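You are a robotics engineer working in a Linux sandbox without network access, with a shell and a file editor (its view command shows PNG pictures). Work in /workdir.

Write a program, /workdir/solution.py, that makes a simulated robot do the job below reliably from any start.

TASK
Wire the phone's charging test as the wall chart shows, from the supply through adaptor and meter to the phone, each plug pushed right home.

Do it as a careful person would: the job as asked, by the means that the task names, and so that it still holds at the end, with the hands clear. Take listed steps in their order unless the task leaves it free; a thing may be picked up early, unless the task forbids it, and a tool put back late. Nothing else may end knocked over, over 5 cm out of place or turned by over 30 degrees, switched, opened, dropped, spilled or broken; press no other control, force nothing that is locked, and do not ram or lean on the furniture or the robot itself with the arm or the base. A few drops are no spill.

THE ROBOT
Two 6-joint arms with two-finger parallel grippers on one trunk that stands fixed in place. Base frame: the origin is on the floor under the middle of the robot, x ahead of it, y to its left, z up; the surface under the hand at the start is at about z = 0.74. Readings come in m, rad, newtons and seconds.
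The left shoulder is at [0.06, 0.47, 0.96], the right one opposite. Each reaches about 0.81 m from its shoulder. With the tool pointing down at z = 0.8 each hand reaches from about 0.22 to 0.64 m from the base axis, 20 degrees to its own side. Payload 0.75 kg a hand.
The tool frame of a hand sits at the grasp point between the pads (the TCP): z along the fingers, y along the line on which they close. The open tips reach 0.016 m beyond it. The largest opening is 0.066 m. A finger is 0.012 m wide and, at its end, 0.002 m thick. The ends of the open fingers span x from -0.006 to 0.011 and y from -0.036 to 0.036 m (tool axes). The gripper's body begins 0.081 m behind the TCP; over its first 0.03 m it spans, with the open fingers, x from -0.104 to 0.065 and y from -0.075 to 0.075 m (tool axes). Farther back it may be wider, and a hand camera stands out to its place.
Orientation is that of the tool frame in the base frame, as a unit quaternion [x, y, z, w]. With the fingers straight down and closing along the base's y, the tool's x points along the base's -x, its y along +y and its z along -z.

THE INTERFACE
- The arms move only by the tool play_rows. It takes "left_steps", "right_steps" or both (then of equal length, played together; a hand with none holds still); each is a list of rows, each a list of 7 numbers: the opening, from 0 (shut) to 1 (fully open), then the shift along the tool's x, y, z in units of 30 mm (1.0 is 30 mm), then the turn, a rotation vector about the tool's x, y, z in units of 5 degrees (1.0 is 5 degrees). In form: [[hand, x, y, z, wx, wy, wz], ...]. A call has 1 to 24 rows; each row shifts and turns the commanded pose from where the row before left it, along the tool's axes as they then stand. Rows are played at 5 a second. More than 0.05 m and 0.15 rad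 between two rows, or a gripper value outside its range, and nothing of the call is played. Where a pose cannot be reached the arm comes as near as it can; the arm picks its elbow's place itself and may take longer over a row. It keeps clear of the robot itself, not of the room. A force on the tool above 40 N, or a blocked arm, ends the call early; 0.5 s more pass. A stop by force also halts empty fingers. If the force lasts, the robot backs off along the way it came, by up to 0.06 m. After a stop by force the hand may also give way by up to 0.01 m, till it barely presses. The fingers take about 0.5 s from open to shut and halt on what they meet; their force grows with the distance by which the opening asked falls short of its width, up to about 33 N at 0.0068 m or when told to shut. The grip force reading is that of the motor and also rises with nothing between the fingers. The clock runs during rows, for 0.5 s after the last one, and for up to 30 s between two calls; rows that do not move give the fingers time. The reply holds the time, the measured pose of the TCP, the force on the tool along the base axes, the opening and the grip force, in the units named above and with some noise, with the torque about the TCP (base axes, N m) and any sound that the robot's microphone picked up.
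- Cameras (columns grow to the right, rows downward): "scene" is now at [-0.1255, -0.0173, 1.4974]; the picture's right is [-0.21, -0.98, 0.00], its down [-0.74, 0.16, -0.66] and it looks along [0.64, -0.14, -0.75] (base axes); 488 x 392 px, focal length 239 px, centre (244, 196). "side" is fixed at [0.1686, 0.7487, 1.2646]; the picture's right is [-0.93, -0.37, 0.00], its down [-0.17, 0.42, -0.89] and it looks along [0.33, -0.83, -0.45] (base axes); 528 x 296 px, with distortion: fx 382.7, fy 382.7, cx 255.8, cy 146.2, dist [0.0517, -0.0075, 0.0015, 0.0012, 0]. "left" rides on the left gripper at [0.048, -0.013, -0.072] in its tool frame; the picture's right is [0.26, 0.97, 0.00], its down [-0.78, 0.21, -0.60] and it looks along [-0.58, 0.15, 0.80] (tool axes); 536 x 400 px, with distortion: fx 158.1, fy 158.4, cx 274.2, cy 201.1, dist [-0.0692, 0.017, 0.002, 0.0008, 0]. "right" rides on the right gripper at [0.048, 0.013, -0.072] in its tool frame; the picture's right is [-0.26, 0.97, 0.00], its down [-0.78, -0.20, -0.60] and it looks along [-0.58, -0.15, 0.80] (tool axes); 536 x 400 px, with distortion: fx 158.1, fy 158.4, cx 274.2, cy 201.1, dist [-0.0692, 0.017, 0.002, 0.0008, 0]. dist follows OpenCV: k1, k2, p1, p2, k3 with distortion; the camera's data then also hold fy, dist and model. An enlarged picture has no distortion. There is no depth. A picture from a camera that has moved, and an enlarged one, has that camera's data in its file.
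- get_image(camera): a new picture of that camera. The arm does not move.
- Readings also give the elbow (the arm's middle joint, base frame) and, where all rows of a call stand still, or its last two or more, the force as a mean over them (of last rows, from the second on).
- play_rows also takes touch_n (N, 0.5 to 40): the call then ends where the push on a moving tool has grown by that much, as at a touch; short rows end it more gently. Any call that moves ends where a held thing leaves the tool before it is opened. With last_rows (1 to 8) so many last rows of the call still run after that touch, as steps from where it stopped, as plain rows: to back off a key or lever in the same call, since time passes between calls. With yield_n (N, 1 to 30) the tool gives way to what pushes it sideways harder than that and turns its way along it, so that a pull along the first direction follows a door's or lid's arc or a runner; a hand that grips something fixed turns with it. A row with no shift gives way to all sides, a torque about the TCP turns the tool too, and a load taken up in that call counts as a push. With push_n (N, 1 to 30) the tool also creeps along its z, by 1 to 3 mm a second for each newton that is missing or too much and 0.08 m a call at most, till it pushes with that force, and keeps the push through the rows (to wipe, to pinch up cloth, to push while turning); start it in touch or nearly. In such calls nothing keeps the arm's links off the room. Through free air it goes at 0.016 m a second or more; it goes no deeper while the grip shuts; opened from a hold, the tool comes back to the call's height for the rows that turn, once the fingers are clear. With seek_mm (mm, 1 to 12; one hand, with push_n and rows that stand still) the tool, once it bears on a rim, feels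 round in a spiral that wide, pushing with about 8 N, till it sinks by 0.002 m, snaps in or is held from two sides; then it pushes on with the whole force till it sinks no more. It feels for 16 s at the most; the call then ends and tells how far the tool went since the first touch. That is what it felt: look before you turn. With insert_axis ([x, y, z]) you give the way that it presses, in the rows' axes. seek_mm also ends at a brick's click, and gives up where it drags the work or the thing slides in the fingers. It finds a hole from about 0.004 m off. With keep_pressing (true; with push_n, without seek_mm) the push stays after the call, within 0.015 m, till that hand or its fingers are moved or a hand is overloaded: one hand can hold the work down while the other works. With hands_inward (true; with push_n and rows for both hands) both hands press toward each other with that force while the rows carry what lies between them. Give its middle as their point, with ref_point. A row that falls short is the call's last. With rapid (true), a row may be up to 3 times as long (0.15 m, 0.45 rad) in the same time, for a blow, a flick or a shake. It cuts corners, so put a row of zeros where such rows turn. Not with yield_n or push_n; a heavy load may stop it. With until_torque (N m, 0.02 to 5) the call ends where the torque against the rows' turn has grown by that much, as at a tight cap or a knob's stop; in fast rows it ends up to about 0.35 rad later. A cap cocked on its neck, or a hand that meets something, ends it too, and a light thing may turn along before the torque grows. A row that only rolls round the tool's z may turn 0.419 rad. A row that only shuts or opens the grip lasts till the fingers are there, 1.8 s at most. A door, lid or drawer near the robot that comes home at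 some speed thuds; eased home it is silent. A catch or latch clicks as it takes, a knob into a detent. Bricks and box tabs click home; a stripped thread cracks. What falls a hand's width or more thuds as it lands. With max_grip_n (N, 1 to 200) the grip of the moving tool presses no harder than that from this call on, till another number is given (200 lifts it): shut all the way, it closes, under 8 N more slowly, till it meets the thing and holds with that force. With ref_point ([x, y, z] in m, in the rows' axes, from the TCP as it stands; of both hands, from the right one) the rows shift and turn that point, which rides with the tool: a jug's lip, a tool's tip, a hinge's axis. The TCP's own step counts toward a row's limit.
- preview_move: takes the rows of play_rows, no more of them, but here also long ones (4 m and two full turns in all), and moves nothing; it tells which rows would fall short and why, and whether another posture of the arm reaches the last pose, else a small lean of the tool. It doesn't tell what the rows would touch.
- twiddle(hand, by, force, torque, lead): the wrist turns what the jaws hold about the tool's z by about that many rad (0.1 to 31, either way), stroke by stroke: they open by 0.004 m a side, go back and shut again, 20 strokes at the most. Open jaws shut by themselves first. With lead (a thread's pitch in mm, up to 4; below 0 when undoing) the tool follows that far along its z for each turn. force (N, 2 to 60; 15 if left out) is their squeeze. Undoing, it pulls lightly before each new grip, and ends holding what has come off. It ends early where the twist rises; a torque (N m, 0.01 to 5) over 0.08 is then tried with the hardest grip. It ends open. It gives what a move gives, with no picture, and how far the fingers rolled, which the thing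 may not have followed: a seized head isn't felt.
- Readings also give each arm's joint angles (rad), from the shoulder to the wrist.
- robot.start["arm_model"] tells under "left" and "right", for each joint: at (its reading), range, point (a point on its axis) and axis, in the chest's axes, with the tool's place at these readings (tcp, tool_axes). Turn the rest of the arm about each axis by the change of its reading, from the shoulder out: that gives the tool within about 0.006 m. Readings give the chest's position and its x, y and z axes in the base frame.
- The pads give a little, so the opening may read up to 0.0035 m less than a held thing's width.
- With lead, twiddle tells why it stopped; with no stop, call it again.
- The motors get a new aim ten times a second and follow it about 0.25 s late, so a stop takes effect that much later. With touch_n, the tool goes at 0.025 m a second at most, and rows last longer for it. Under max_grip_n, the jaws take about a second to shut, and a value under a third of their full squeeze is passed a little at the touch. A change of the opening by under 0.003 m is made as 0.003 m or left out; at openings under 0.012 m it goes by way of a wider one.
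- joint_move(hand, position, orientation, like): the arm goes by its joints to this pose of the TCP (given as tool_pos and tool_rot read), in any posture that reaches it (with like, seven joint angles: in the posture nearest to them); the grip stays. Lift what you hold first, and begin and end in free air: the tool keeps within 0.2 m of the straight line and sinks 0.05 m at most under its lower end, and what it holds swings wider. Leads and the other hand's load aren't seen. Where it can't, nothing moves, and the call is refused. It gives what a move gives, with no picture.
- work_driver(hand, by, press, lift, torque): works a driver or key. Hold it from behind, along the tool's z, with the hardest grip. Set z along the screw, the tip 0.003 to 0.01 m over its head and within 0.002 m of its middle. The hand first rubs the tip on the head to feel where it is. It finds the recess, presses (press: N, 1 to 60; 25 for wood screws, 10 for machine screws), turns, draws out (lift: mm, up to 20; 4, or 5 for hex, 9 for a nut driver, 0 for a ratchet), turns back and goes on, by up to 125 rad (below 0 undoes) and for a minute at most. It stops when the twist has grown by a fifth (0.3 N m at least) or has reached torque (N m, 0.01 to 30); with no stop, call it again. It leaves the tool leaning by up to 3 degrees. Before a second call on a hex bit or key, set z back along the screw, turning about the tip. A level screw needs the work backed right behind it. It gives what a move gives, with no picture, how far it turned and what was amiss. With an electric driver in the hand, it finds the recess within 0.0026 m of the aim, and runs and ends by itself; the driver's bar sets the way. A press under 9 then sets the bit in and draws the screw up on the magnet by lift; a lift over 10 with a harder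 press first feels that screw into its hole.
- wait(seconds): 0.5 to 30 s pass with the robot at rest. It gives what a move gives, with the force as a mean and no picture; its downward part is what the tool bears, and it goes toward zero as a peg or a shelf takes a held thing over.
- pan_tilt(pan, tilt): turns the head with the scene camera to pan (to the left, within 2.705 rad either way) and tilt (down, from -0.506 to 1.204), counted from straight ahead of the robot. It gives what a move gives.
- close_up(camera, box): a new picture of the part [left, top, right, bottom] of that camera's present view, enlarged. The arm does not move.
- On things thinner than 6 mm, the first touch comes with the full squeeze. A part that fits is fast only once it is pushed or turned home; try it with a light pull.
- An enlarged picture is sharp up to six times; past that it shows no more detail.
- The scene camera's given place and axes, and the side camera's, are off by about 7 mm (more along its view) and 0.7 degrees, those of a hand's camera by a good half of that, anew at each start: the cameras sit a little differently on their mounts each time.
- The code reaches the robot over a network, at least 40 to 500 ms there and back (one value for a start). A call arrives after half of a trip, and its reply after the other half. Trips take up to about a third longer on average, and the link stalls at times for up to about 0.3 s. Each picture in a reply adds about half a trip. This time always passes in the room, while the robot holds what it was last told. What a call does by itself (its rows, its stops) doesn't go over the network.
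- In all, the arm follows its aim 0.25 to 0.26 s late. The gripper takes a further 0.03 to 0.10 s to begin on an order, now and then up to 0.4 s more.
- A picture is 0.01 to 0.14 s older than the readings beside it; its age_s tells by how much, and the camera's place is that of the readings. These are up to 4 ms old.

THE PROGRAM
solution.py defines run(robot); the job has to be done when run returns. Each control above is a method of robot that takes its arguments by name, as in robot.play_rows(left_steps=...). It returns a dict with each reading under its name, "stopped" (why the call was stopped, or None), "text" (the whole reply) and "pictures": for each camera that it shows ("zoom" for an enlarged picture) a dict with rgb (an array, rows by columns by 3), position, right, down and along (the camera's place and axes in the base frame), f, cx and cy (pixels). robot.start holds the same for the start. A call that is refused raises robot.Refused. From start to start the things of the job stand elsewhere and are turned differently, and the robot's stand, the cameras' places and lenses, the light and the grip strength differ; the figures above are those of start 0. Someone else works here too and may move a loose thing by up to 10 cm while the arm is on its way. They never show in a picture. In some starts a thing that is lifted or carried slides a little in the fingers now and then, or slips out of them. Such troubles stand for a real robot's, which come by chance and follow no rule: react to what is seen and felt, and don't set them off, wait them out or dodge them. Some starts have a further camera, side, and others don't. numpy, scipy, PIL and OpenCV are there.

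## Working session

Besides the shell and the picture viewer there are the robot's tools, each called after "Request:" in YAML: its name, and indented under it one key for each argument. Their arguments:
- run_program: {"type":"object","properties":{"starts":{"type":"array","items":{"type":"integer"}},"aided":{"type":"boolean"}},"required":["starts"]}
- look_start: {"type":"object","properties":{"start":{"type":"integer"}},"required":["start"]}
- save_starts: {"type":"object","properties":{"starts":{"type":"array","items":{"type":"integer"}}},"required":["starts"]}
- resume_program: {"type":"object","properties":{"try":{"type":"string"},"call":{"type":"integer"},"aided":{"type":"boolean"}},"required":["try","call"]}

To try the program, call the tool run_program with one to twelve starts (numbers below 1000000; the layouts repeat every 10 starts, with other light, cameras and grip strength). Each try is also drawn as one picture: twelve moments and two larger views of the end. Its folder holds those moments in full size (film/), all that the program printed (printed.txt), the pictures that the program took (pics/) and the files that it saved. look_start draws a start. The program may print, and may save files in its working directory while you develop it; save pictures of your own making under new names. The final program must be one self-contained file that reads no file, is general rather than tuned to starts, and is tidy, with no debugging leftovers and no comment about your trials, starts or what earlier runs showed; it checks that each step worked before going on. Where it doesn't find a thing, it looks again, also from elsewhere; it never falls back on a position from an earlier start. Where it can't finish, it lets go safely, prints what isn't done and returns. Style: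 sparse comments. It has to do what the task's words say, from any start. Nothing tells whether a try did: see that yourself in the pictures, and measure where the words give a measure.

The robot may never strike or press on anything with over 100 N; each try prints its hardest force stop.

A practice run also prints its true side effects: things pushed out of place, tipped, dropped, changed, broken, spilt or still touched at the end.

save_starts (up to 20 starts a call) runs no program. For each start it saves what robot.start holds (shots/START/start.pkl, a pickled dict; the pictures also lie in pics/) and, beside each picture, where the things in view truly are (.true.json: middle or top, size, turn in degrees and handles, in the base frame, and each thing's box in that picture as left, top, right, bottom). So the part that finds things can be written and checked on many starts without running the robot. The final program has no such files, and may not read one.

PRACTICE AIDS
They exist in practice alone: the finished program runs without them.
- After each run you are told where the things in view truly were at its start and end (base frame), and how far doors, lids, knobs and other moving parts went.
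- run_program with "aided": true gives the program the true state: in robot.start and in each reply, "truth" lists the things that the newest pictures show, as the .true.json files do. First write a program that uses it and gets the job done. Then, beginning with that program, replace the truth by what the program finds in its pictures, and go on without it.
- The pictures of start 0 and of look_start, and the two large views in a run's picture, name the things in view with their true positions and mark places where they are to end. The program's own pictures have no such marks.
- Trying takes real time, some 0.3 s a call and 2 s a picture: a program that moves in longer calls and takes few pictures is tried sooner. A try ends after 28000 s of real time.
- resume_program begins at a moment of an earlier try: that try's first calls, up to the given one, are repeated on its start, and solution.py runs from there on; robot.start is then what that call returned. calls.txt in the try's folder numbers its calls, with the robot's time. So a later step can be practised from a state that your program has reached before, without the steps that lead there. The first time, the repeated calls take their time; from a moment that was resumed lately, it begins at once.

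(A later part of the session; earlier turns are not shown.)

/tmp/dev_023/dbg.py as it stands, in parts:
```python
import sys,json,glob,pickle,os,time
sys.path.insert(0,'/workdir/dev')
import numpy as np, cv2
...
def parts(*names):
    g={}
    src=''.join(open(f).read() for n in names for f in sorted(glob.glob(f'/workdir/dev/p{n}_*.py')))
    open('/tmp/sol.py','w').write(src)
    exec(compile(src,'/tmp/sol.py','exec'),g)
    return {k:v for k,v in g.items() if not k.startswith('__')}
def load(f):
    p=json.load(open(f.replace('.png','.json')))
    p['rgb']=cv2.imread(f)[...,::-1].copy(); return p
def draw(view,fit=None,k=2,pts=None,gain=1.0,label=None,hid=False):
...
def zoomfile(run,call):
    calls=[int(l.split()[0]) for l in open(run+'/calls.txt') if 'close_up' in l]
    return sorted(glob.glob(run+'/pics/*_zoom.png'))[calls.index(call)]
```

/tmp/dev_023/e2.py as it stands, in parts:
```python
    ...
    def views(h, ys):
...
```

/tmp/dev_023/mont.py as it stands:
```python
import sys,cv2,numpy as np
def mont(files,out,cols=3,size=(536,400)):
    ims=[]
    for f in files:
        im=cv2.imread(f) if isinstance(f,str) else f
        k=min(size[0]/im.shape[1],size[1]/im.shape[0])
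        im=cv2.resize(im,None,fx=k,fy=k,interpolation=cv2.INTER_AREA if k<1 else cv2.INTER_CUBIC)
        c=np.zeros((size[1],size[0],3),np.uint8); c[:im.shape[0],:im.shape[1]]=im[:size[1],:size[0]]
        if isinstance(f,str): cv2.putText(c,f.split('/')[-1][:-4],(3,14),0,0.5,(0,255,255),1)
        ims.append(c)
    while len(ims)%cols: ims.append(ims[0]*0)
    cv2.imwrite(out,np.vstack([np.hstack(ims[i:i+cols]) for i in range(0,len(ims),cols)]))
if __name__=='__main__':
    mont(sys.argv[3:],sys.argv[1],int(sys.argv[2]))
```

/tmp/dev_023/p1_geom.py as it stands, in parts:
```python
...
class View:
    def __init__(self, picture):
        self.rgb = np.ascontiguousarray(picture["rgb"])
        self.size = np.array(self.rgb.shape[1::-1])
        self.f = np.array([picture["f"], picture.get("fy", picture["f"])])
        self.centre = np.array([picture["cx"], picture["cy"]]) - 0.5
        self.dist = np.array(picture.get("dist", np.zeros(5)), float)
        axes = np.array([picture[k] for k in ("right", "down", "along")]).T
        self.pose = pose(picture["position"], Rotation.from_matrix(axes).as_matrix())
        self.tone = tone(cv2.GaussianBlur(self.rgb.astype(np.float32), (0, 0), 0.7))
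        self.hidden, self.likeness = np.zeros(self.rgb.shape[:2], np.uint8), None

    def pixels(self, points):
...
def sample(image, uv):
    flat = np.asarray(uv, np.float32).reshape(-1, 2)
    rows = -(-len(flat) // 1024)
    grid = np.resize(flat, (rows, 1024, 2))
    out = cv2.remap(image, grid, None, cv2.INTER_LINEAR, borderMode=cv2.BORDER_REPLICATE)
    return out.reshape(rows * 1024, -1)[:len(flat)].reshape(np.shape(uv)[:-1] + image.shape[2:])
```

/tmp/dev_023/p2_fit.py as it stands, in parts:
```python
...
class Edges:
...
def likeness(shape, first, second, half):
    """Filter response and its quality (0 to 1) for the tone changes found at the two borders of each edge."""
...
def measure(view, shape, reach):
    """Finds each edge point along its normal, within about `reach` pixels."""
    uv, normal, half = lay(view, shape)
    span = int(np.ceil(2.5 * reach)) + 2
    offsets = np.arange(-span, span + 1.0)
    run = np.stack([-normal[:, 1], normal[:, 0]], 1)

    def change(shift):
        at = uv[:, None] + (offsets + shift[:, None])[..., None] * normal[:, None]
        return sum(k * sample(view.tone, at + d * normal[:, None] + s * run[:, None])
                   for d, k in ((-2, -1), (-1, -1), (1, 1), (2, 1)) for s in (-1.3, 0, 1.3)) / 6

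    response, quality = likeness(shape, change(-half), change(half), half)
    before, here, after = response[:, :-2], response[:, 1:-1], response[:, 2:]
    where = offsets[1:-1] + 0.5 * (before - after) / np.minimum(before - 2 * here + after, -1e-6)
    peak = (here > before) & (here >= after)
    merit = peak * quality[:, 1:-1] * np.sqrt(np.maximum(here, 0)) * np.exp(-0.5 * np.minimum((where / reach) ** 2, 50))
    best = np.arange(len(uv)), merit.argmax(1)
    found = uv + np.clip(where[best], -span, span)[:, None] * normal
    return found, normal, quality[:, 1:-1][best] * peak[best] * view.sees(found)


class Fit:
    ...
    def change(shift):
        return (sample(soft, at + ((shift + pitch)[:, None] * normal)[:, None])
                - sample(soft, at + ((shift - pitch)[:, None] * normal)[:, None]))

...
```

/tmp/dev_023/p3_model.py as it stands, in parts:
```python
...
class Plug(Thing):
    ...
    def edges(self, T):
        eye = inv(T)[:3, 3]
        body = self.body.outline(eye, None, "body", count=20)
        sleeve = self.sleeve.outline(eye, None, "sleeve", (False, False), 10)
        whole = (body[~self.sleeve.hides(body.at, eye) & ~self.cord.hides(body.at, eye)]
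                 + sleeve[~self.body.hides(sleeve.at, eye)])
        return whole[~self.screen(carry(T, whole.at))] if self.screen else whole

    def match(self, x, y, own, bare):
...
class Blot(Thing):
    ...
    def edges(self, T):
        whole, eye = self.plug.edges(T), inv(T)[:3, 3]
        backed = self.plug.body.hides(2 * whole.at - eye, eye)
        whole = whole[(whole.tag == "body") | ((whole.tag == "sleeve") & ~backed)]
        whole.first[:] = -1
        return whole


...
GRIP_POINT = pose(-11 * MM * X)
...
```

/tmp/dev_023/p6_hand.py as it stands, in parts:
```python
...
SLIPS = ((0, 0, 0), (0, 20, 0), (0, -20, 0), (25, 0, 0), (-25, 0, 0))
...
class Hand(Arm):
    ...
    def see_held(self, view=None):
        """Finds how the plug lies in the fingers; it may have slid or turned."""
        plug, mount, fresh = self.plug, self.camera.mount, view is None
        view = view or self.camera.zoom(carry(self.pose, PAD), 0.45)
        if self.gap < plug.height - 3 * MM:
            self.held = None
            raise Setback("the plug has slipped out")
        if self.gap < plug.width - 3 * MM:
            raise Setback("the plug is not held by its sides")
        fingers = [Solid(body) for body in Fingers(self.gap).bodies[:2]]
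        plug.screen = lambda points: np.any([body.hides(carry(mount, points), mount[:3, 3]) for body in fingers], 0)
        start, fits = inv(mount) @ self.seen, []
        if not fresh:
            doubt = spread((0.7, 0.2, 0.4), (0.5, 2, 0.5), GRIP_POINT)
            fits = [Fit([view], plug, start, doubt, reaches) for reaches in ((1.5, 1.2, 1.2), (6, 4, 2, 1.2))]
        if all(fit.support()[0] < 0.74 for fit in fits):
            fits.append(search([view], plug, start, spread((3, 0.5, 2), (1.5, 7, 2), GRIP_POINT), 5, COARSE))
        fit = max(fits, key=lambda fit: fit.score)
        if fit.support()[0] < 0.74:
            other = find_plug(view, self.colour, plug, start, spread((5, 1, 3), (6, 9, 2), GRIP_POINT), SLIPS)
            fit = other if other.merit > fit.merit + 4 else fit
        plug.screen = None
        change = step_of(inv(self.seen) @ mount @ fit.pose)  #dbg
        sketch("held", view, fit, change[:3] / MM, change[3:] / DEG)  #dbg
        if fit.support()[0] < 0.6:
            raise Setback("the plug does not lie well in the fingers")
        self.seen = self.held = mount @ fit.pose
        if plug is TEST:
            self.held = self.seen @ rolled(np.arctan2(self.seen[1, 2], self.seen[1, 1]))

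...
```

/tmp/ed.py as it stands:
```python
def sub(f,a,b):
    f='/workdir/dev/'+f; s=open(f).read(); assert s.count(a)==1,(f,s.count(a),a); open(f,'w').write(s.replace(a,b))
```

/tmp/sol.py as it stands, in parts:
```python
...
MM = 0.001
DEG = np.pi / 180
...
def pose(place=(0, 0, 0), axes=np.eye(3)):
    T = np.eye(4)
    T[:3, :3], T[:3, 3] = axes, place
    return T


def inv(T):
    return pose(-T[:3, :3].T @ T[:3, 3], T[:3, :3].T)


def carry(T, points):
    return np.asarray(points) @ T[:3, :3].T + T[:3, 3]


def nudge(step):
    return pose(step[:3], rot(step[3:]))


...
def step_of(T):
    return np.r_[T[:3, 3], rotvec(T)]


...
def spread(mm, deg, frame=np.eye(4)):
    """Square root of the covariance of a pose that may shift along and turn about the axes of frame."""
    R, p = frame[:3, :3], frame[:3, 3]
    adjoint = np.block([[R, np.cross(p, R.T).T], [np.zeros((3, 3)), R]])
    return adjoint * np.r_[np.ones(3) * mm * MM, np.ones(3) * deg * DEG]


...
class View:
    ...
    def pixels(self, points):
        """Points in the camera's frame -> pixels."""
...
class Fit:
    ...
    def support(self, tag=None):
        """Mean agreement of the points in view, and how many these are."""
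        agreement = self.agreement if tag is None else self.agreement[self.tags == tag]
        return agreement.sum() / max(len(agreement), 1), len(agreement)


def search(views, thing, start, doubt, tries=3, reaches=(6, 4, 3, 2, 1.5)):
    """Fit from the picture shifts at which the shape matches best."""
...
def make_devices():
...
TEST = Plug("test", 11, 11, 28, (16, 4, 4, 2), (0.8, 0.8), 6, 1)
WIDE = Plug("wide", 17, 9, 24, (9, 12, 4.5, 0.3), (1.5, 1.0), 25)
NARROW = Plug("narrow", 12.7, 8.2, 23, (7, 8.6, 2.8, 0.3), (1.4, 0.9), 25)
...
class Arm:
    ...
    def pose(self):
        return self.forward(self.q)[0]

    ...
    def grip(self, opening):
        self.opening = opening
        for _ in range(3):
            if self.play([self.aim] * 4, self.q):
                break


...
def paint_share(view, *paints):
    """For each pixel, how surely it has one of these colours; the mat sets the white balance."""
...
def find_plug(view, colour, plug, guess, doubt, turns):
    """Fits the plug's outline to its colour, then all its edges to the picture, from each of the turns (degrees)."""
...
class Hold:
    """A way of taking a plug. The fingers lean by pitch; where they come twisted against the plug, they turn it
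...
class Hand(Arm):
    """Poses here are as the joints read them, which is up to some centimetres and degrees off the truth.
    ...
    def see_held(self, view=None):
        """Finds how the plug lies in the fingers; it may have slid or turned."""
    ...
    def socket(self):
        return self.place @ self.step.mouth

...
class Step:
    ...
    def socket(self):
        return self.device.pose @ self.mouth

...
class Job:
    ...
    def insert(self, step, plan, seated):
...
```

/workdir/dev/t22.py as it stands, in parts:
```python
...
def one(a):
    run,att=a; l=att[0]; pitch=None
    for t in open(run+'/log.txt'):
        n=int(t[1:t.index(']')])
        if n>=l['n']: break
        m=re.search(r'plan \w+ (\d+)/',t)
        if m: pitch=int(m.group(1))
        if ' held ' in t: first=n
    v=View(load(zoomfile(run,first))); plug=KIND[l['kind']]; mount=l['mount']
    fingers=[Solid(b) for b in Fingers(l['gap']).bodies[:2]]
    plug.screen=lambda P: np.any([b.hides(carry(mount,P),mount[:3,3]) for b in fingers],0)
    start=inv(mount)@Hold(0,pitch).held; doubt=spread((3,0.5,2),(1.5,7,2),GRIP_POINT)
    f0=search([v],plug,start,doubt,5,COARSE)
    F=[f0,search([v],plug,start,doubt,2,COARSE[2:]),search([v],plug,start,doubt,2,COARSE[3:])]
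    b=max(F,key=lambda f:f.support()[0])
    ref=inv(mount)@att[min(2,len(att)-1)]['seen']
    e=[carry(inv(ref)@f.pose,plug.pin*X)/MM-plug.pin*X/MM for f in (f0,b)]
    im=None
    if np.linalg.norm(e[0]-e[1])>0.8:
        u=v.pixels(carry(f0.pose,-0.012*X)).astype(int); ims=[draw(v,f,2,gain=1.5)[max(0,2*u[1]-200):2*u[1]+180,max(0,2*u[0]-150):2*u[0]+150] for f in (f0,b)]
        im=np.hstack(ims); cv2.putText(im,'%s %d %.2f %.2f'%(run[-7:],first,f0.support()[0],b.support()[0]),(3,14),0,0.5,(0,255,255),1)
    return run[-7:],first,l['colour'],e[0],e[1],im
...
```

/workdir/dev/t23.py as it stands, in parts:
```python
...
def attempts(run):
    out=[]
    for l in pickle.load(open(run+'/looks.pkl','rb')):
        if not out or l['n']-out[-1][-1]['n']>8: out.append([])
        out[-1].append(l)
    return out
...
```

View /tmp/m.png

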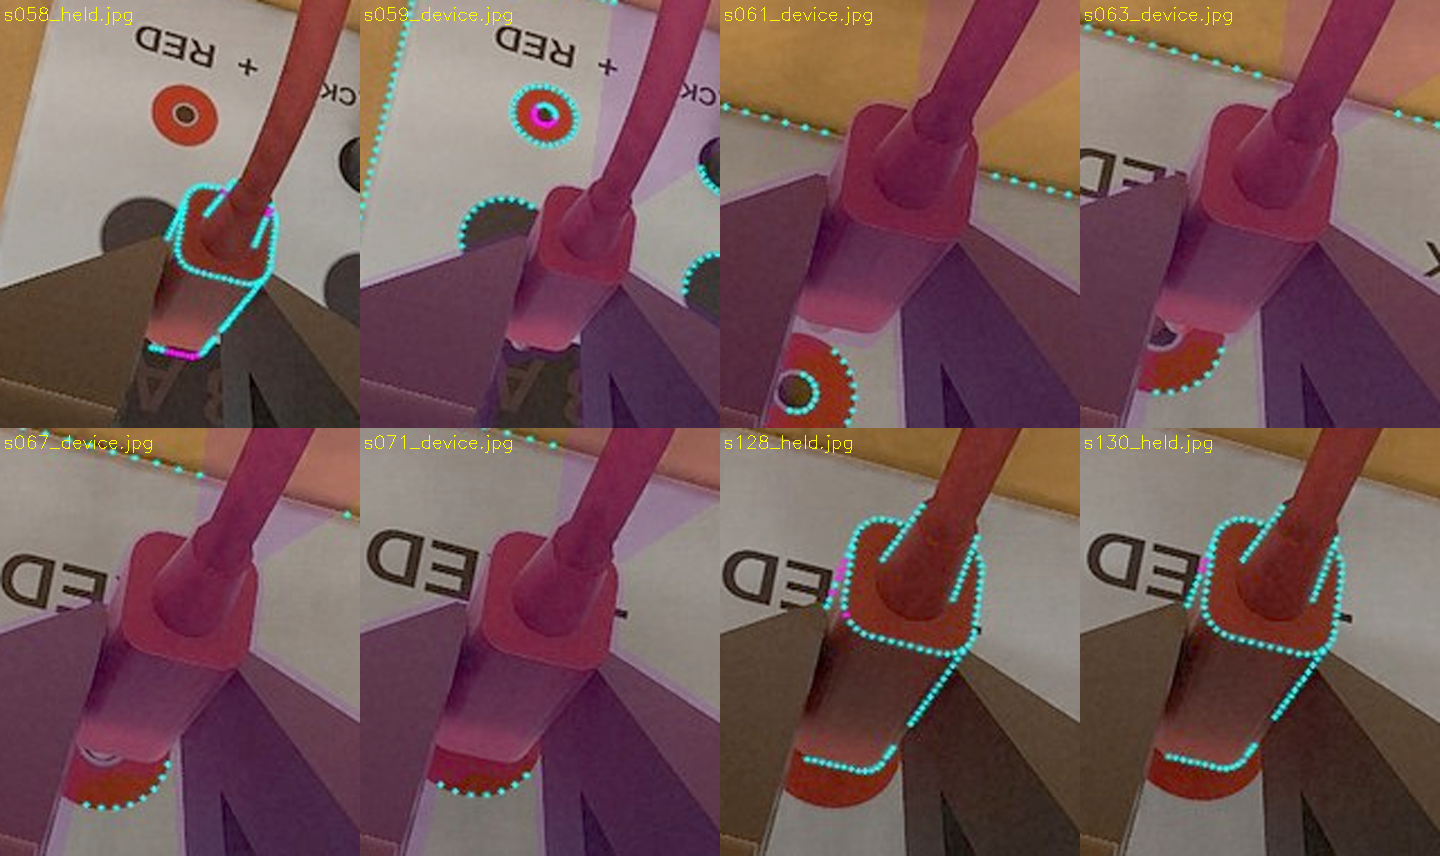

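```bash
cd /workdir; cat > dev/t25.py <<'EOF'
"""Replays see_held over recorded attempts; prints the pin's lateral miss while it is known to be in the socket."""
import sys,re,types; sys.path.insert(0,'/workdir/dev')
from dbg import *
G=parts(1,2,3,4,5,6,7); G['sketch']=lambda *a:G.__setitem__('LAST',a); G['note']=lambda *a:0; globals().update(G)
from multiprocessing import Pool
KIND=dict(test=TEST,wide=WIDE,narrow=NARROW); DEV={d.name:d for d in make_devices()}
def attempts(run):
    out=[]
    for l in pickle.load(open(run+'/looks.pkl','rb')):
        if not out or l['n']-out[-1][-1]['n']>8: out.append([])
        out[-1].append(l)
    return out
def one(a):
    run,att=a; l=att[0]; pitch=None
    for t in open(run+'/log.txt'):
        n=int(t[1:t.index(']')])
        if n>=l['n']: break
        m=re.search(r'plan \w+ (\d+)/',t)
        if m: pitch=int(m.group(1))
        if ' held ' in t: first=n
    h=Hand.__new__(Hand); h.plug=KIND[l['kind']]; h.colour=l['colour']; h.gap=l['gap']; h.seen=h.held=h.meant=Hold(0,pitch).held
    h.forward=lambda q:(np.eye(4),0); h.q=0
    h.camera=types.SimpleNamespace(mount=l['mount'],zoom=lambda *a:View(load(zoomfile(run,first))))
    rows=[]; ims=[]; t0=time.process_time()
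    for k,l in enumerate([None]+att[:16]):
        try:
            if l is not None: h.gap=l['gap']
            h.see_held(None if l is None else View(load(zoomfile(run,l['n']))))
        except Setback as e: print(run[-7:],first,k,e)
        _,v,fit=G['LAST'][:3]
        if SHOW:
            u=v.pixels(carry(fit.pose,-0.014*X)).astype(int); im=draw(v,fit,2,gain=1.4)[max(0,2*u[1]-220):2*u[1]+160,max(0,2*u[0]-140):2*u[0]+140].copy()
            cv2.putText(im,'%s %d %.2f'%(run[-7:],first if l is None else l['n'],fit.support()[0]),(3,14),0,0.5,(0,255,255),1); ims.append(im)
        if l is None: continue
        sock=l['place']@pose(DEV[l['device']].sockets[l['label']])
        off=[step_of(inv(sock)@l['pose']@H@pose(h.plug.pin*X))/([MM]*3+[DEG]*3) for H in (h.held,l['held'])]
        rows.append(np.r_[off[0],off[1],fit.support()[0],fit.support('front')[0]])
    return run[-11:],first,att[0],np.array(rows),ims,time.process_time()-t0
SHOW=False
if __name__=='__main__':
    np.set_printoptions(precision=1,suppress=True,linewidth=220)
    args=sys.argv[1:]
    if ':' in args[0]:
        SHOW=True; ims=[]
        for a in args:
            run,n,ks=a.split(':'); run='runs/'+run; att=min(attempts(run),key=lambda at:abs(at[0]['n']-int(n))); r=one((run,att)); print(r[3][:,[0,1,2,4,5,12,13]]*[1,1,1,1,1,10,10]); ims+=[r[4][int(k)] for k in ks.split(',')]
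        mont(ims,'/tmp/m.png',6,(280,380)); sys.exit()
    jobs=[(r,a) for r in sorted(sum([glob.glob(x) for x in args],[])) for a in attempts(r) if not ('start16' in r and a[0]['side']=='left')]
    with Pool(2) as p: R=p.map(one,jobs,1)
    pickle.dump(R,open('/tmp/t25.pkl','wb'))
    S={}
    for run,first,l,rows,_,dt in R:
        k=np.flatnonzero((rows[:,6]>(6.3 if l['kind']=='test' else 3))&(np.arange(len(rows))>1))
        if len(k):
            e=rows[k[0]]; S.setdefault((l['kind'],l['side']),[]).append(np.r_[e[[1,2,7,8]],rows[k[-1]][[1,2,7,8]]])
            if max(np.abs(e[[1,2,7,8]]))>1.5: print(run,first,l['colour'],l['kind'],l['device'],'new',e[1:3],'old',e[7:9],'support',10*e[12:])
    np.set_printoptions(precision=2)
    for k,v in sorted(S.items()): print(k,len(v),'mean',np.mean(v,0),'sd',np.std(v,0))
    print('cpu per look %.2f'%(sum(r[5] for r in R)/sum(len(r[3])+1 for r in R)))
EOF
time python3 dev/t25.py 'runs/02[013]_*'
```

```text
multiprocessing.pool.RemoteTraceback: 
"""
Traceback (most recent call last):
  File "/workdir/dev/t25.py", line 28, in one
    h.see_held(None if l is None else View(load(zoomfile(run,l['n']))))
    ~~~~~~~~~~^^^^^^^^^^^^^^^^^^^^^^^^^^^^^^^^^^^^^^^^^^^^^^^^^^^^^^^^^
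  File "/tmp/sol.py", line 1106, in see_held
    sketch("held", view, fit, change[:3] / MM, change[3:] / DEG)  #dbg
    ^^^^^^
NameError: name 'sketch' is not defined
"""

The above exception was the direct cause of the following exception:

Traceback (most recent call last):
  File "/workdir/dev/t25.py", line 49, in <module>
    with Pool(2) as p: R=p.map(one,jobs,1)
                         ~~~~~^^^^^^^^^^^^
NameError: name 'sketch' is not defined

real	0m16.625s
user	0m31.365s
sys	0m0.920s
```

```bash
cd /workdir; sed -i "s|^G=parts(1,2,3,4,5,6,7); G\['sketch'\].*|G=parts(1,2,3,4,5,6,7); globals().update(G); G=rot.__globals__; G['sketch']=lambda *a:G.__setitem__('LAST',a); G['note']=lambda *a:0|" dev/t25.py; time python3 dev/t25.py 'runs/02[013]_*'
```

```text
020_start14 302 green narrow phone new [-0.2  1.8] old [-0.2  1.8] support [8.6 0. ]
020_start15 278 green wide meter new [-2.5 -0.2] old [-2.5 -0.2] support [8.7 0. ]
020_start15 319 green narrow phone new [-2.5  2.1] old [-2.5  2.1] support [8. 0.]
021_start16 434 green narrow phone new [0.7 2.5] old [0.7 2.5] support [8.4 0. ]
023_start23 238 white wide adaptor new [5.7 0.5] old [5.7 0.5] support [8.3 0. ]
023_start24 32 black test supply new [2.1 0.3] old [2.1 0.3] support [8. 0.]
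023_start25 112 red test supply new [-1.   1.8] old [-1.   1.8] support [8.3 0. ]
023_start26 364 green wide meter new [-2.5  0.8] old [-2.5  0.8] support [7.6 0. ]
('narrow', 'left') 4 mean [0.05 0.36 0.05 0.36 0.26 0.38 0.26 0.38] sd [0.2  0.14 0.2  0.14 0.09 0.11 0.09 0.11]
('narrow', 'right') 28 mean [0.06 0.43 0.06 0.43 0.   0.5  0.   0.5 ] sd [0.59 0.65 0.59 0.65 0.4  0.84 0.4  0.84]
('test', 'left') 58 mean [0.09 0.07 0.09 0.07 0.17 0.06 0.17 0.06] sd [0.46 0.4  0.46 0.4  0.39 0.51 0.39 0.51]
('test', 'right') 3 mean [-0.24 -0.08 -0.24 -0.08  0.   -0.21  0.   -0.21] sd [0.19 0.18 0.19 0.18 0.07 0.27 0.07 0.27]
('wide', 'left') 10 mean [0.35 0.57 0.35 0.57 0.06 0.36 0.06 0.36] sd [1.8  0.24 1.8  0.24 0.24 0.27 0.24 0.27]
('wide', 'right') 21 mean [-0.21  0.33 -0.21  0.33 -0.31 -0.01 -0.31 -0.01] sd [0.86 0.63 0.86 0.63 0.43 0.63 0.43 0.63]
cpu per look 0.09
real	0m59.149s
user	1m54.661s
sys	0m1.798s
```

```bash
cd /workdir; python3 dev/t25.py 023_start25:114:0,1,2,3,5,7 021_start16:436:0,2,6 020_start14:304:0,2,6 020_start15:321:0,2,6 023_start26:366:0,4,6 | head -60
```

```text
[[-40.9  -2.4  75.1  -1.4   0.1   8.3   0. ]
 [-16.4  -1.8  -3.2  -0.9   0.2   7.8   0. ]
 [ -3.3   0.8   1.2   0.3  -0.1   8.1   0. ]
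 [ -4.4   1.   -0.6   0.2   0.2   8.2   0. ]
 [  2.6  -1.    1.7  -0.7  -0.4   8.2   0. ]
 [  6.5  -1.    1.8  -0.5  -0.5   8.3   0. ]
 [  8.7  -1.    1.7  -0.3  -0.5   8.2   0. ]
 [  8.7  -1.    1.7  -0.   -0.3   8.3   0. ]
 [  9.5  -1.1   1.8  -0.5  -0.    8.3   0. ]
 [  9.8  -1.2   2.   -0.7  -0.4   8.6   0. ]
 [ 10.3  -1.2   2.1  -0.9  -0.6   8.4   0. ]
 [ 10.4  -1.1   2.6  -1.3  -0.7   8.3   0. ]
 [ -0.7  -1.6  -1.4   0.5  -0.4   8.3   0. ]
 [ -0.5   0.7  -0.7   0.1   0.2   8.1   0. ]
 [ -0.5   0.6  -0.9   0.3   0.4   8.4   0. ]
 [ -0.4   0.6   0.4   0.1   0.4   8.3   0. ]]
[[-35.4  -4.3  66.3   1.4   1.7   8.3   0. ]
 [-25.    0.4   3.7  -0.9  -0.2   7.9   0. ]
 [ -3.9  -0.9  -1.    0.2  -0.7   8.5   0. ]
 [ -2.5  -0.2   0.3   0.4  -0.1   8.6   0. ]
 [  0.9   1.    0.7  -0.9   0.1   8.6   0. ]
 [  0.9   0.8   0.3  -4.7   0.5   8.3   0. ]
 [  0.7   0.8   0.4  -1.1   0.3   8.4   0. ]
 [  0.6   0.7   0.4  -2.5   0.5   8.5   0. ]
 [  0.8   0.3   1.3  -2.5   0.4   8.5   0. ]
 [ -0.   -0.8  -1.9  -0.4  -0.6   8.2   0. ]
 [  0.7  -0.    1.4  -2.6   0.7   8.2   0. ]
 [ -0.1  -0.7  -1.7  -0.4   0.1   8.2   0. ]
 [  0.7   1.2   2.4  -6.6   1.2   8.3   0. ]
 [  0.   -1.2  -1.6   0.9  -0.3   8.2   0. ]
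 [  0.4  -0.7  -0.7   1.9  -0.2   8.4   0. ]
 [  3.3   0.7   2.5  -7.4  -0.1   8.4   0. ]]
[[-39.9  -3.1  71.2   0.3   0.6   7.9   0. ]
 [-23.7  -0.4  -1.5   1.1   0.7   8.4   0. ]
 [ -3.4   0.   -0.5   0.1   0.3   8.3   0. ]
 [ -3.9   0.3   0.8   0.   -0.6   8.3   0. ]
 [  1.1   1.1   1.   -0.8  -0.    8.3   0. ]
 [  1.    0.9   1.6  -3.3   0.3   8.3   0. ]
 [  6.   -0.2   1.8  -1.6   0.7   8.6   0. ]]
[[-32.3  -1.9  70.7  -0.2   2.    8.1   0. ]
 [-22.9  -1.1  -0.2  -1.6  -1.4   8.3   0. ]
 [ -3.4  -0.2   0.4  -0.8   0.    8.1   0. ]
 [ -3.7   0.3   0.5  -0.3  -0.3   8.    0. ]
 [  4.3  -2.5   2.1   0.8  -0.6   8.    0. ]
 [  1.6  -0.7   3.7   0.9  -0.3   8.2   0. ]
 [ -0.2  -0.    1.1   1.3   0.1   8.5   0. ]
 [ -0.8   0.2   1.5   0.4   0.6   8.3   0. ]
 [ -1.1  -0.1   2.3  -3.4   0.4   8.2   0. ]
 [ -0.2  -0.9   1.1  -1.7  -0.5   8.3   0. ]
 [ -0.3   1.3   1.2  -3.    0.    8.1   0. ]
 [ -1.    0.2   0.4  -1.4   0.8   7.5   0. ]
 [  1.6   0.5   1.5  -3.9   0.    8.4   0. ]
 [  2.7   0.3   0.8  -2.9   0.2   7.6   0. ]
 [  3.3   0.9   3.4 -11.9   2.2   8.6   0. ]
 [  1.2  -4.8  -5.7   5.1  -1.4   8.6   0. ]]
[[-39.3  -4.   70.6  -1.6  -0.9   8.6   0. ]
 [-20.5   0.7   1.1   0.5   1.3   8.2   0. ]
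 [ -1.8  -0.3  -0.6  -1.3  -0.9   8.3   0. ]
 [ -3.1  -0.1  -0.2   0.1  -0.3   8.4   0. ]
 [  4.2  -2.5   0.8  -0.5  -0.6   7.6   0. ]
```

View /tmp/m.png

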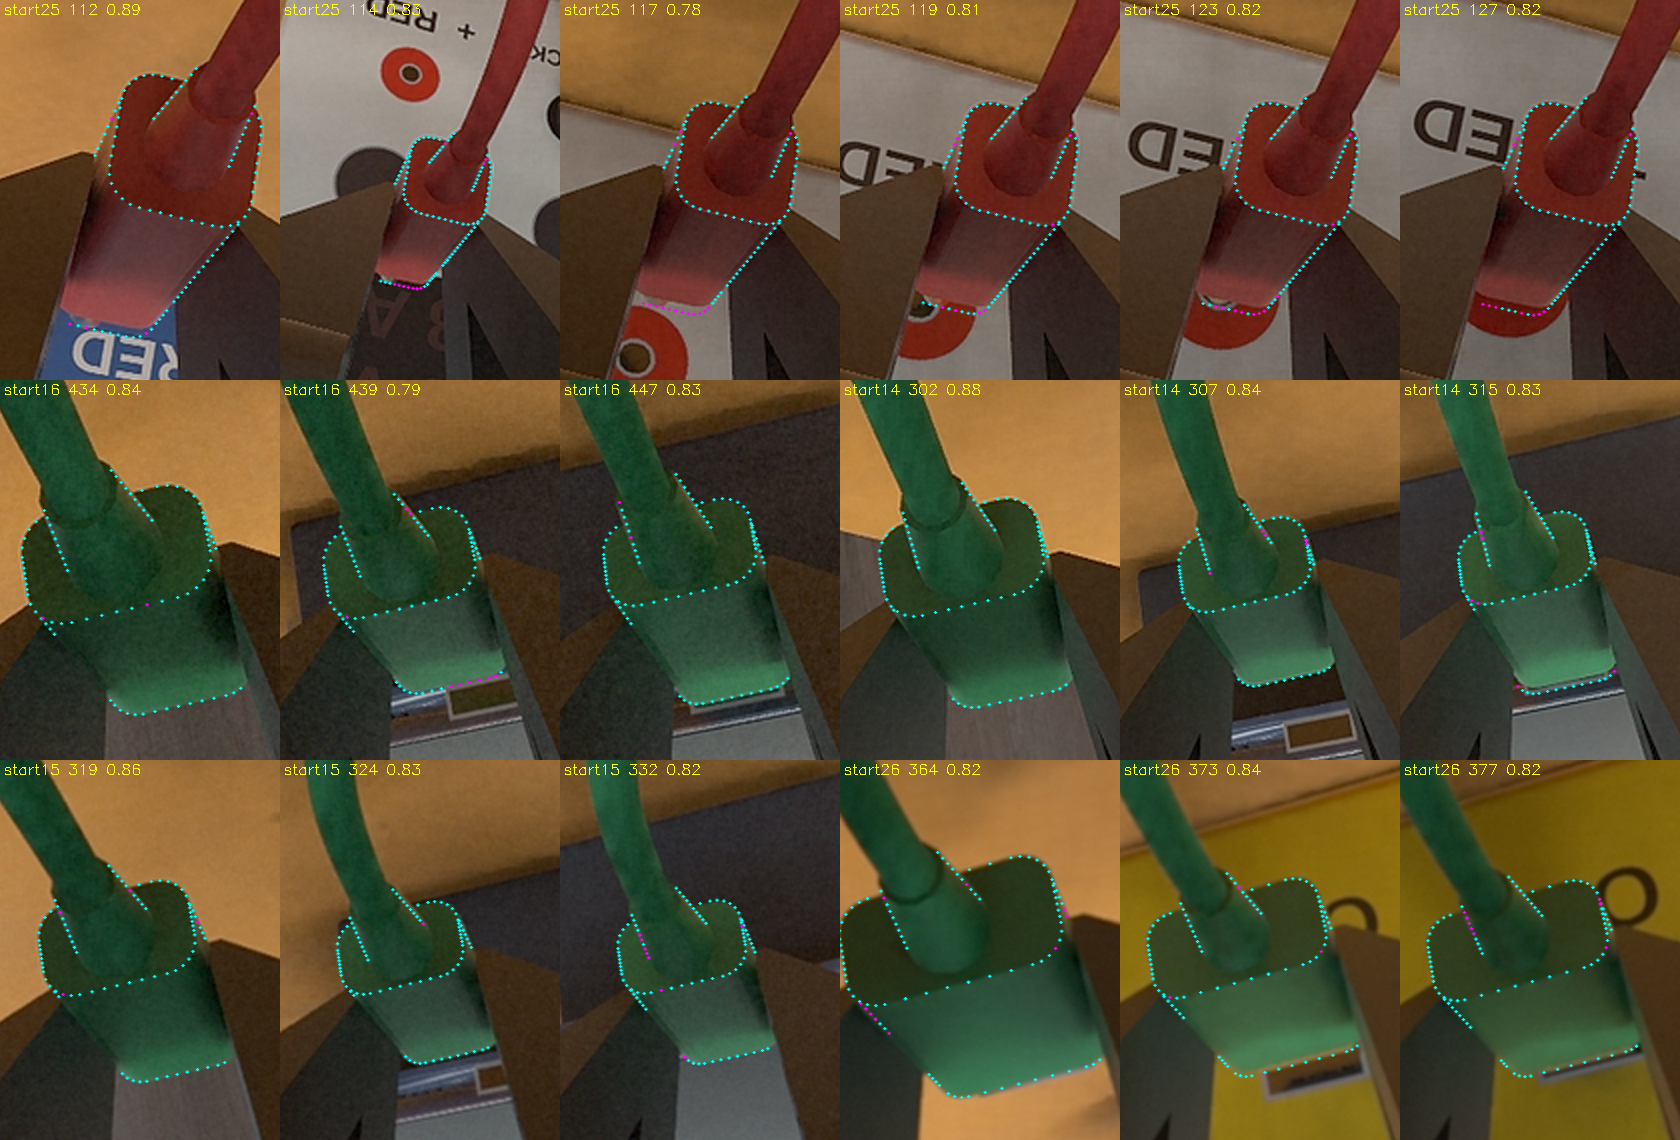

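```bash
cd /workdir; cat > dev/t26.py <<'EOF'
"""Robustness of see_held to its start: tip position after the fresh look and at the 1st..4th looks, from disturbed starts."""
import sys; sys.path.insert(0,'/workdir/dev')
from t25 import *
def many(a):
    run,att=a; l=att[0]
    for t in open(run+'/log.txt'):
        n=int(t[1:t.index(']')])
        if n>=l['n']: break
        m=re.search(r'plan \w+ (\d+)/',t)
        if m: pitch=int(m.group(1))
        if ' held ' in t: first=n
    pics=[load(zoomfile(run,n)) for n in [first]+[k['n'] for k in att[:4]]]; views=[View(p) for p in pics]
    rng=np.random.default_rng(first); out=[]
    for k in range(4):
        h=Hand.__new__(Hand); h.plug=KIND[l['kind']]; h.colour=l['colour']; h.gap=l['gap']; h.forward=lambda q:(np.eye(4),0); h.q=0
        d=rng.normal(size=6)*(k>0)*[2*MM,0,1.5*MM,0,4*DEG,0]
        h.seen=h.held=h.meant=Hold(0,pitch).held@GRIP_POINT@nudge(d)@inv(GRIP_POINT)
        h.camera=types.SimpleNamespace(mount=l['mount'],zoom=lambda *a:views[0]); tips=[]
        for v in [None]+views[1:]:
            try: h.see_held(v)
            except Setback as e: pass
            tips.append(carry(inv(Hold(0,pitch).held)@h.seen,h.plug.pin*X)/MM)
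        out.append(tips)
    return run[-11:],att[0]['n'],l['colour'],l['kind'],np.array(out)
if __name__=='__main__':
    np.set_printoptions(precision=1,suppress=True,linewidth=220)
    jobs=[(r,a) for r in sorted(sum([glob.glob(x) for x in sys.argv[1:]],[])) for a in attempts(r) if not ('start16' in r and a[0]['side']=='left') and len(a)>4]
    with Pool(2) as p: R=p.map(many,jobs,1)
    bad=np.zeros(5); jit=[]
    for run,n,c,k,T in R:
        e=np.abs(T-np.median(T[:,2:].reshape(-1,3),0))[...,1:].max(-1); bad+=(e>1).sum(0); jit.append(e[:,2:].mean())
        if (e[:,-1]>1).any(): print(run,n,c,k,'y',T[:,-1,1],'z',T[:,0,2],T[:,-1,2])
    print(len(R)*4,'off by >1mm per look',bad,'mean %.2f'%np.mean(jit))
EOF
time python3 dev/t26.py 'runs/02[013]_*'
```

```text
021_start22 34 black test y [-1.7 -1.7 -0.  -1.7] z [-0.3 -0.3 -0.3 -0.2] [3.3 3.3 0.2 3.3]
023_start23 240 white wide y [1.2 0.9 0.1 0.9] z [-0.7 -0.7 -0.7 -0.6] [-12.7  -0.5 -11.6  -0.5]
023_start25 114 red test y [-0.8 -0.8 -0.8 -0.2] z [1.8 1.8 1.8 0.3] [1.6 1.7 1.6 0.1]
023_start27 314 green narrow y [-0.   1.3 -0.   1.3] z [-2.1  1.2 -2.1  1.2] [-1.4  1.4 -1.4  1.5]
524 off by >1mm per look [57. 31. 10.  9. 12.] mean 0.16
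real	2m8.480s
user	4m12.198s
sys	0m1.813s
```

```bash
cd /workdir; cat > /tmp/e3.py <<'EOF'
exec(open('/tmp/ed.py').read())
sub('p3_model.py', '''        return whole[~self.screen(carry(T, whole.at))] if self.screen else whole
''', '''        if self.screen:
            # In the hand, only the front's edge tells how the plug is pitched, so it counts twice.
            whole = whole + whole[whole.at[:, 0] == 0]
            whole = whole[~self.screen(carry(T, whole.at))]
        return whole
''')
sub('p6_hand.py', '''        start, fits = inv(mount) @ self.seen, []
        if not fresh:
            doubt = spread((0.7, 0.2, 0.4), (0.5, 2, 0.5), GRIP_POINT)
            fits = [Fit([view], plug, start, doubt, reaches) for reaches in ((1.5, 1.2, 1.2), (6, 4, 2, 1.2))]
        if all(fit.support()[0] < 0.74 for fit in fits):
            fits.append(search([view], plug, start, spread((3, 0.5, 2), (1.5, 7, 2), GRIP_POINT), 5, COARSE))
        fit = max(fits, key=lambda fit: fit.score)
        if fit.support()[0] < 0.74:
            other = find_plug(view, self.colour, plug, start, spread((5, 1, 3), (6, 9, 2), GRIP_POINT), SLIPS)
''', '''        grip, fits = self.seen @ GRIP_POINT, []
        start = inv(mount) @ pose(grip[:3, 3] * (1, 0, 1), rot(grip[1, 0] * np.cross(Y, grip[:3, 0])) @ grip[:3, :3]) @ inv(GRIP_POINT)
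        if not fresh:
            doubt = np.c_[spread((0.7, 0.3, 0.4), (0.5, 2, 0.7), GRIP_POINT), spread(0, 2, pose(-plug.length * X))[:, 4]]
            fits = [Fit([view], plug, start, doubt, reaches) for reaches in ((2, 1.5, 1.2), (6, 4, 2, 1.2))]
        if all(fit.support()[0] < 0.74 for fit in fits):
            fits.append(search([view], plug, start, spread((3, 0.3, 2), (1.5, 7, 0.7), GRIP_POINT), 5, COARSE))
        fit = max(fits, key=lambda fit: fit.score)
        if fit.support()[0] < 0.74:
            other = find_plug(view, self.colour, plug, start, spread((5, 0.5, 3), (6, 9, 1), GRIP_POINT), SLIPS)
''')
EOF
python3 /tmp/e3.py; time python3 dev/t26.py 'runs/02[013]_*';  python3 dev/t25.py 'runs/02[013]_*'
```

```text
023_start23 240 white wide y [0.2 0.6 0.7 0.6] z [-9.8 -0.7 -0.7 -0.7] [-7.1 -0.6 -0.6 -0.6]
023_start27 274 green wide y [-0.5 -0.5 -0.2 -0.2] z [-0.4 -0.4 -0.4 -0.4] [-0.4 -0.4  0.6  0.6]
524 off by >1mm per look [46. 30.  1.  1.  3.] mean 0.13
start21 177 0 the plug does not lie well in the fingers
020_start14 302 green narrow phone new [0.2 1.9] old [-0.2  1.8] support [8.8 0. ]
020_start15 278 green wide meter new [-2.8 -0.3] old [-2.5 -0.2] support [8.8 0. ]
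020_start15 319 green narrow phone new [-2.4  2.3] old [-2.5  2.1] support [8.6 0. ]
021_start16 434 green narrow phone new [ 0. -0.] old [0.7 2.5] support [8. 0.]
021_start16 496 green narrow phone new [0.5 1.9] old [0.4 0. ] support [8.4 0. ]
021_start21 349 green wide meter new [1.  1.5] old [ 0.2 -0.2] support [8.7 0. ]
023_start23 238 white wide adaptor new [4.9 1.8] old [5.7 0.5] support [8. 0.]
023_start24 32 black test supply new [0.1 0.3] old [2.1 0.3] support [8.1 0. ]
023_start24 444 green narrow phone new [0.5 1.5] old [ 0.2 -0. ] support [8.2 0. ]
023_start25 112 red test supply new [-0.1  0.1] old [-1.   1.8] support [8.9 0. ]
023_start26 364 green wide meter new [-2.1  1.9] old [-2.5  0.8] support [7.9 0. ]
023_start27 312 green narrow phone new [0.7 1.8] old [0.6 0.2] support [8.4 0. ]
('narrow', 'left') 4 mean [-0.05  0.36  0.05  0.36  0.18  0.39  0.26  0.38] sd [0.16 0.17 0.2  0.14 0.11 0.14 0.09 0.11]
('narrow', 'right') 28 mean [0.14 0.61 0.06 0.43 0.09 0.55 0.   0.5 ] sd [0.58 0.7  0.59 0.65 0.31 0.58 0.4  0.84]
('test', 'left') 58 mean [0.21 0.03 0.09 0.07 0.19 0.04 0.17 0.06] sd [0.28 0.31 0.46 0.4  0.24 0.38 0.39 0.51]
('test', 'right') 3 mean [-0.15 -0.09 -0.24 -0.08  0.08 -0.2   0.   -0.21] sd [0.07 0.19 0.19 0.18 0.15 0.29 0.07 0.27]
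('wide', 'left') 10 mean [0.22 0.72 0.35 0.57 0.11 0.37 0.06 0.36] sd [1.58 0.43 1.8  0.24 0.29 0.2  0.24 0.27]
('wide', 'right') 21 mean [-0.03  0.55 -0.21  0.33 -0.31 -0.   -0.31 -0.01] sd [0.93 0.76 0.86 0.63 0.36 0.63 0.43 0.63]
cpu per look 0.11
real	1m44.919s
user	3m25.703s
sys	0m1.363s
```

```bash
cd /workdir; cat > /tmp/e4.py <<'EOF'
exec(open('/tmp/ed.py').read())
sub('p2_fit.py', '''    response, quality = likeness(shape, change(-half), change(half), half)
''', '''    response, quality = likeness(shape, change(-half), change(half), half)
    if view.paint is not None:
        inside = sample(view.paint, uv[:, None] + (offsets[:, None] - 2) * normal[:, None])
        quality = quality * np.where(shape.tag[:, None] == "front", np.minimum(0.2 + 1.2 * inside, 1), 1)
''')
sub('p1_geom.py', '''        self.hidden, self.likeness = np.zeros(self.rgb.shape[:2], np.uint8), None
''', '''        self.hidden, self.likeness, self.paint = np.zeros(self.rgb.shape[:2], np.uint8), None, None
''')
sub('p3_model.py', '''            whole = whole + whole[whole.at[:, 0] == 0]
''', '''            whole.tag[whole.at[:, 0] == 0] = "front"
            whole = whole + whole[whole.tag == "front"]
''')
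sub('p3_model.py', '''(whole.tag == "body") | ((whole''', '''np.isin(whole.tag, ("body", "front")) | ((whole''')
sub('p6_hand.py', '''        grip, fits = self.seen @ GRIP_POINT, []
''', '''        view.paint = paint_share(view, self.colour).astype(np.float32)
        grip, fits = self.seen @ GRIP_POINT, []
''')
EOF
python3 /tmp/e4.py; time python3 dev/t26.py 'runs/02[013]_*';  python3 dev/t25.py 'runs/02[013]_*'
```

```text
021_start16 436 green narrow y [-0.5 -0.4 -0.5  0.2] z [-1.2 -1.2 -1.2 -1.2] [-9.1 -8.5 -9.1 -1.1]
021_start23 155 red test y [0.2 0.2 0.2 0.2] z [1.1 1.1 1.1 1.1] [2.4 2.4 2.4 2.4]
023_start24 322 white narrow y [0.4 0.1 0.1 0.1] z [-1.9 -1.9 -1.9 -1.9] [6.1 3.2 3.2 3.2]
023_start28 319 green narrow y [-0.5 -0.5 -0.5 -0.5] z [-2.2 -2.2 -2.2 -2.2] [-2.2 -6.1 -6.1 -2.2]
524 off by >1mm per look [52. 25.  5.  4.  8.] mean 0.13
start21 177 0 the plug does not lie well in the fingers
020_start14 302 green narrow phone new [0.1 1.1] old [-0.2  1.8] support [8.5 8.7]
020_start15 278 green wide meter new [-3.4 -1.6] old [-2.5 -0.2] support [8.  6.5]
020_start15 319 green narrow phone new [-2.3  2.4] old [-2.5  2.1] support [7.9 6.6]
021_start16 434 green narrow phone new [ 0.1 -0.1] old [0.7 2.5] support [7.8 9.5]
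023_start23 238 white wide adaptor new [ 6.  10.9] old [5.7 0.5] support [7.7 8.2]
023_start24 32 black test supply new [0.1 0.3] old [2.1 0.3] support [8.  9.5]
023_start25 112 red test supply new [-0.1  0.1] old [-1.   1.8] support [8.8 9.3]
023_start26 364 green wide meter new [-2.7 -0.5] old [-2.5  0.8] support [7.4 6.7]
023_start26 404 green narrow phone new [ 1.1 -3.2] old [0.8 0.6] support [7.6 8.9]
('narrow', 'left') 4 mean [-0.05  0.37  0.05  0.36  0.18  0.39  0.26  0.38] sd [0.16 0.17 0.2  0.14 0.11 0.14 0.09 0.11]
('narrow', 'right') 28 mean [0.14 0.24 0.06 0.43 0.06 0.18 0.   0.5 ] sd [0.55 0.89 0.59 0.65 0.32 0.53 0.4  0.84]
('test', 'left') 58 mean [0.2  0.03 0.09 0.07 0.19 0.04 0.17 0.06] sd [0.28 0.31 0.46 0.4  0.24 0.38 0.39 0.51]
('test', 'right') 3 mean [-0.14 -0.08 -0.24 -0.08  0.08 -0.2   0.   -0.21] sd [0.07 0.19 0.19 0.18 0.15 0.29 0.07 0.27]
('wide', 'left') 10 mean [0.32 1.63 0.35 0.57 0.1  0.42 0.06 0.36] sd [1.89 3.09 1.8  0.24 0.26 0.25 0.24 0.27]
('wide', 'right') 21 mean [-0.21 -0.09 -0.21  0.33 -0.3   0.01 -0.31 -0.01] sd [1.03 0.73 0.86 0.63 0.37 0.61 0.43 0.63]
cpu per look 0.35
real	4m22.905s
user	7m38.446s
sys	0m2.303s
```

```bash
cd /workdir; cat > /tmp/a.py <<'EOF'
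import sys; sys.path.insert(0,'/workdir/dev')
from t25 import *
ims=[]
for run,n,c in (('021_start16',443,'green'),('023_start28',326,'green'),('023_start26',413,'green'),('023_start24',329,'white'),('023_start23',247,'white'),('023_start26',373,'green')):
    v=View(load(zoomfile('runs/'+run,n))); p=paint_share(v,c)
    a=draw(v,None,1,gain=1.3)[130:330,170:370]; b=np.dstack([(255*p).astype(np.uint8)]*3)[130:330,170:370]
    ims+=[a,b]
mont(ims,'/tmp/m.png',4,(400,400))
EOF
python3 /tmp/a.py
```

```text
(no output)
```

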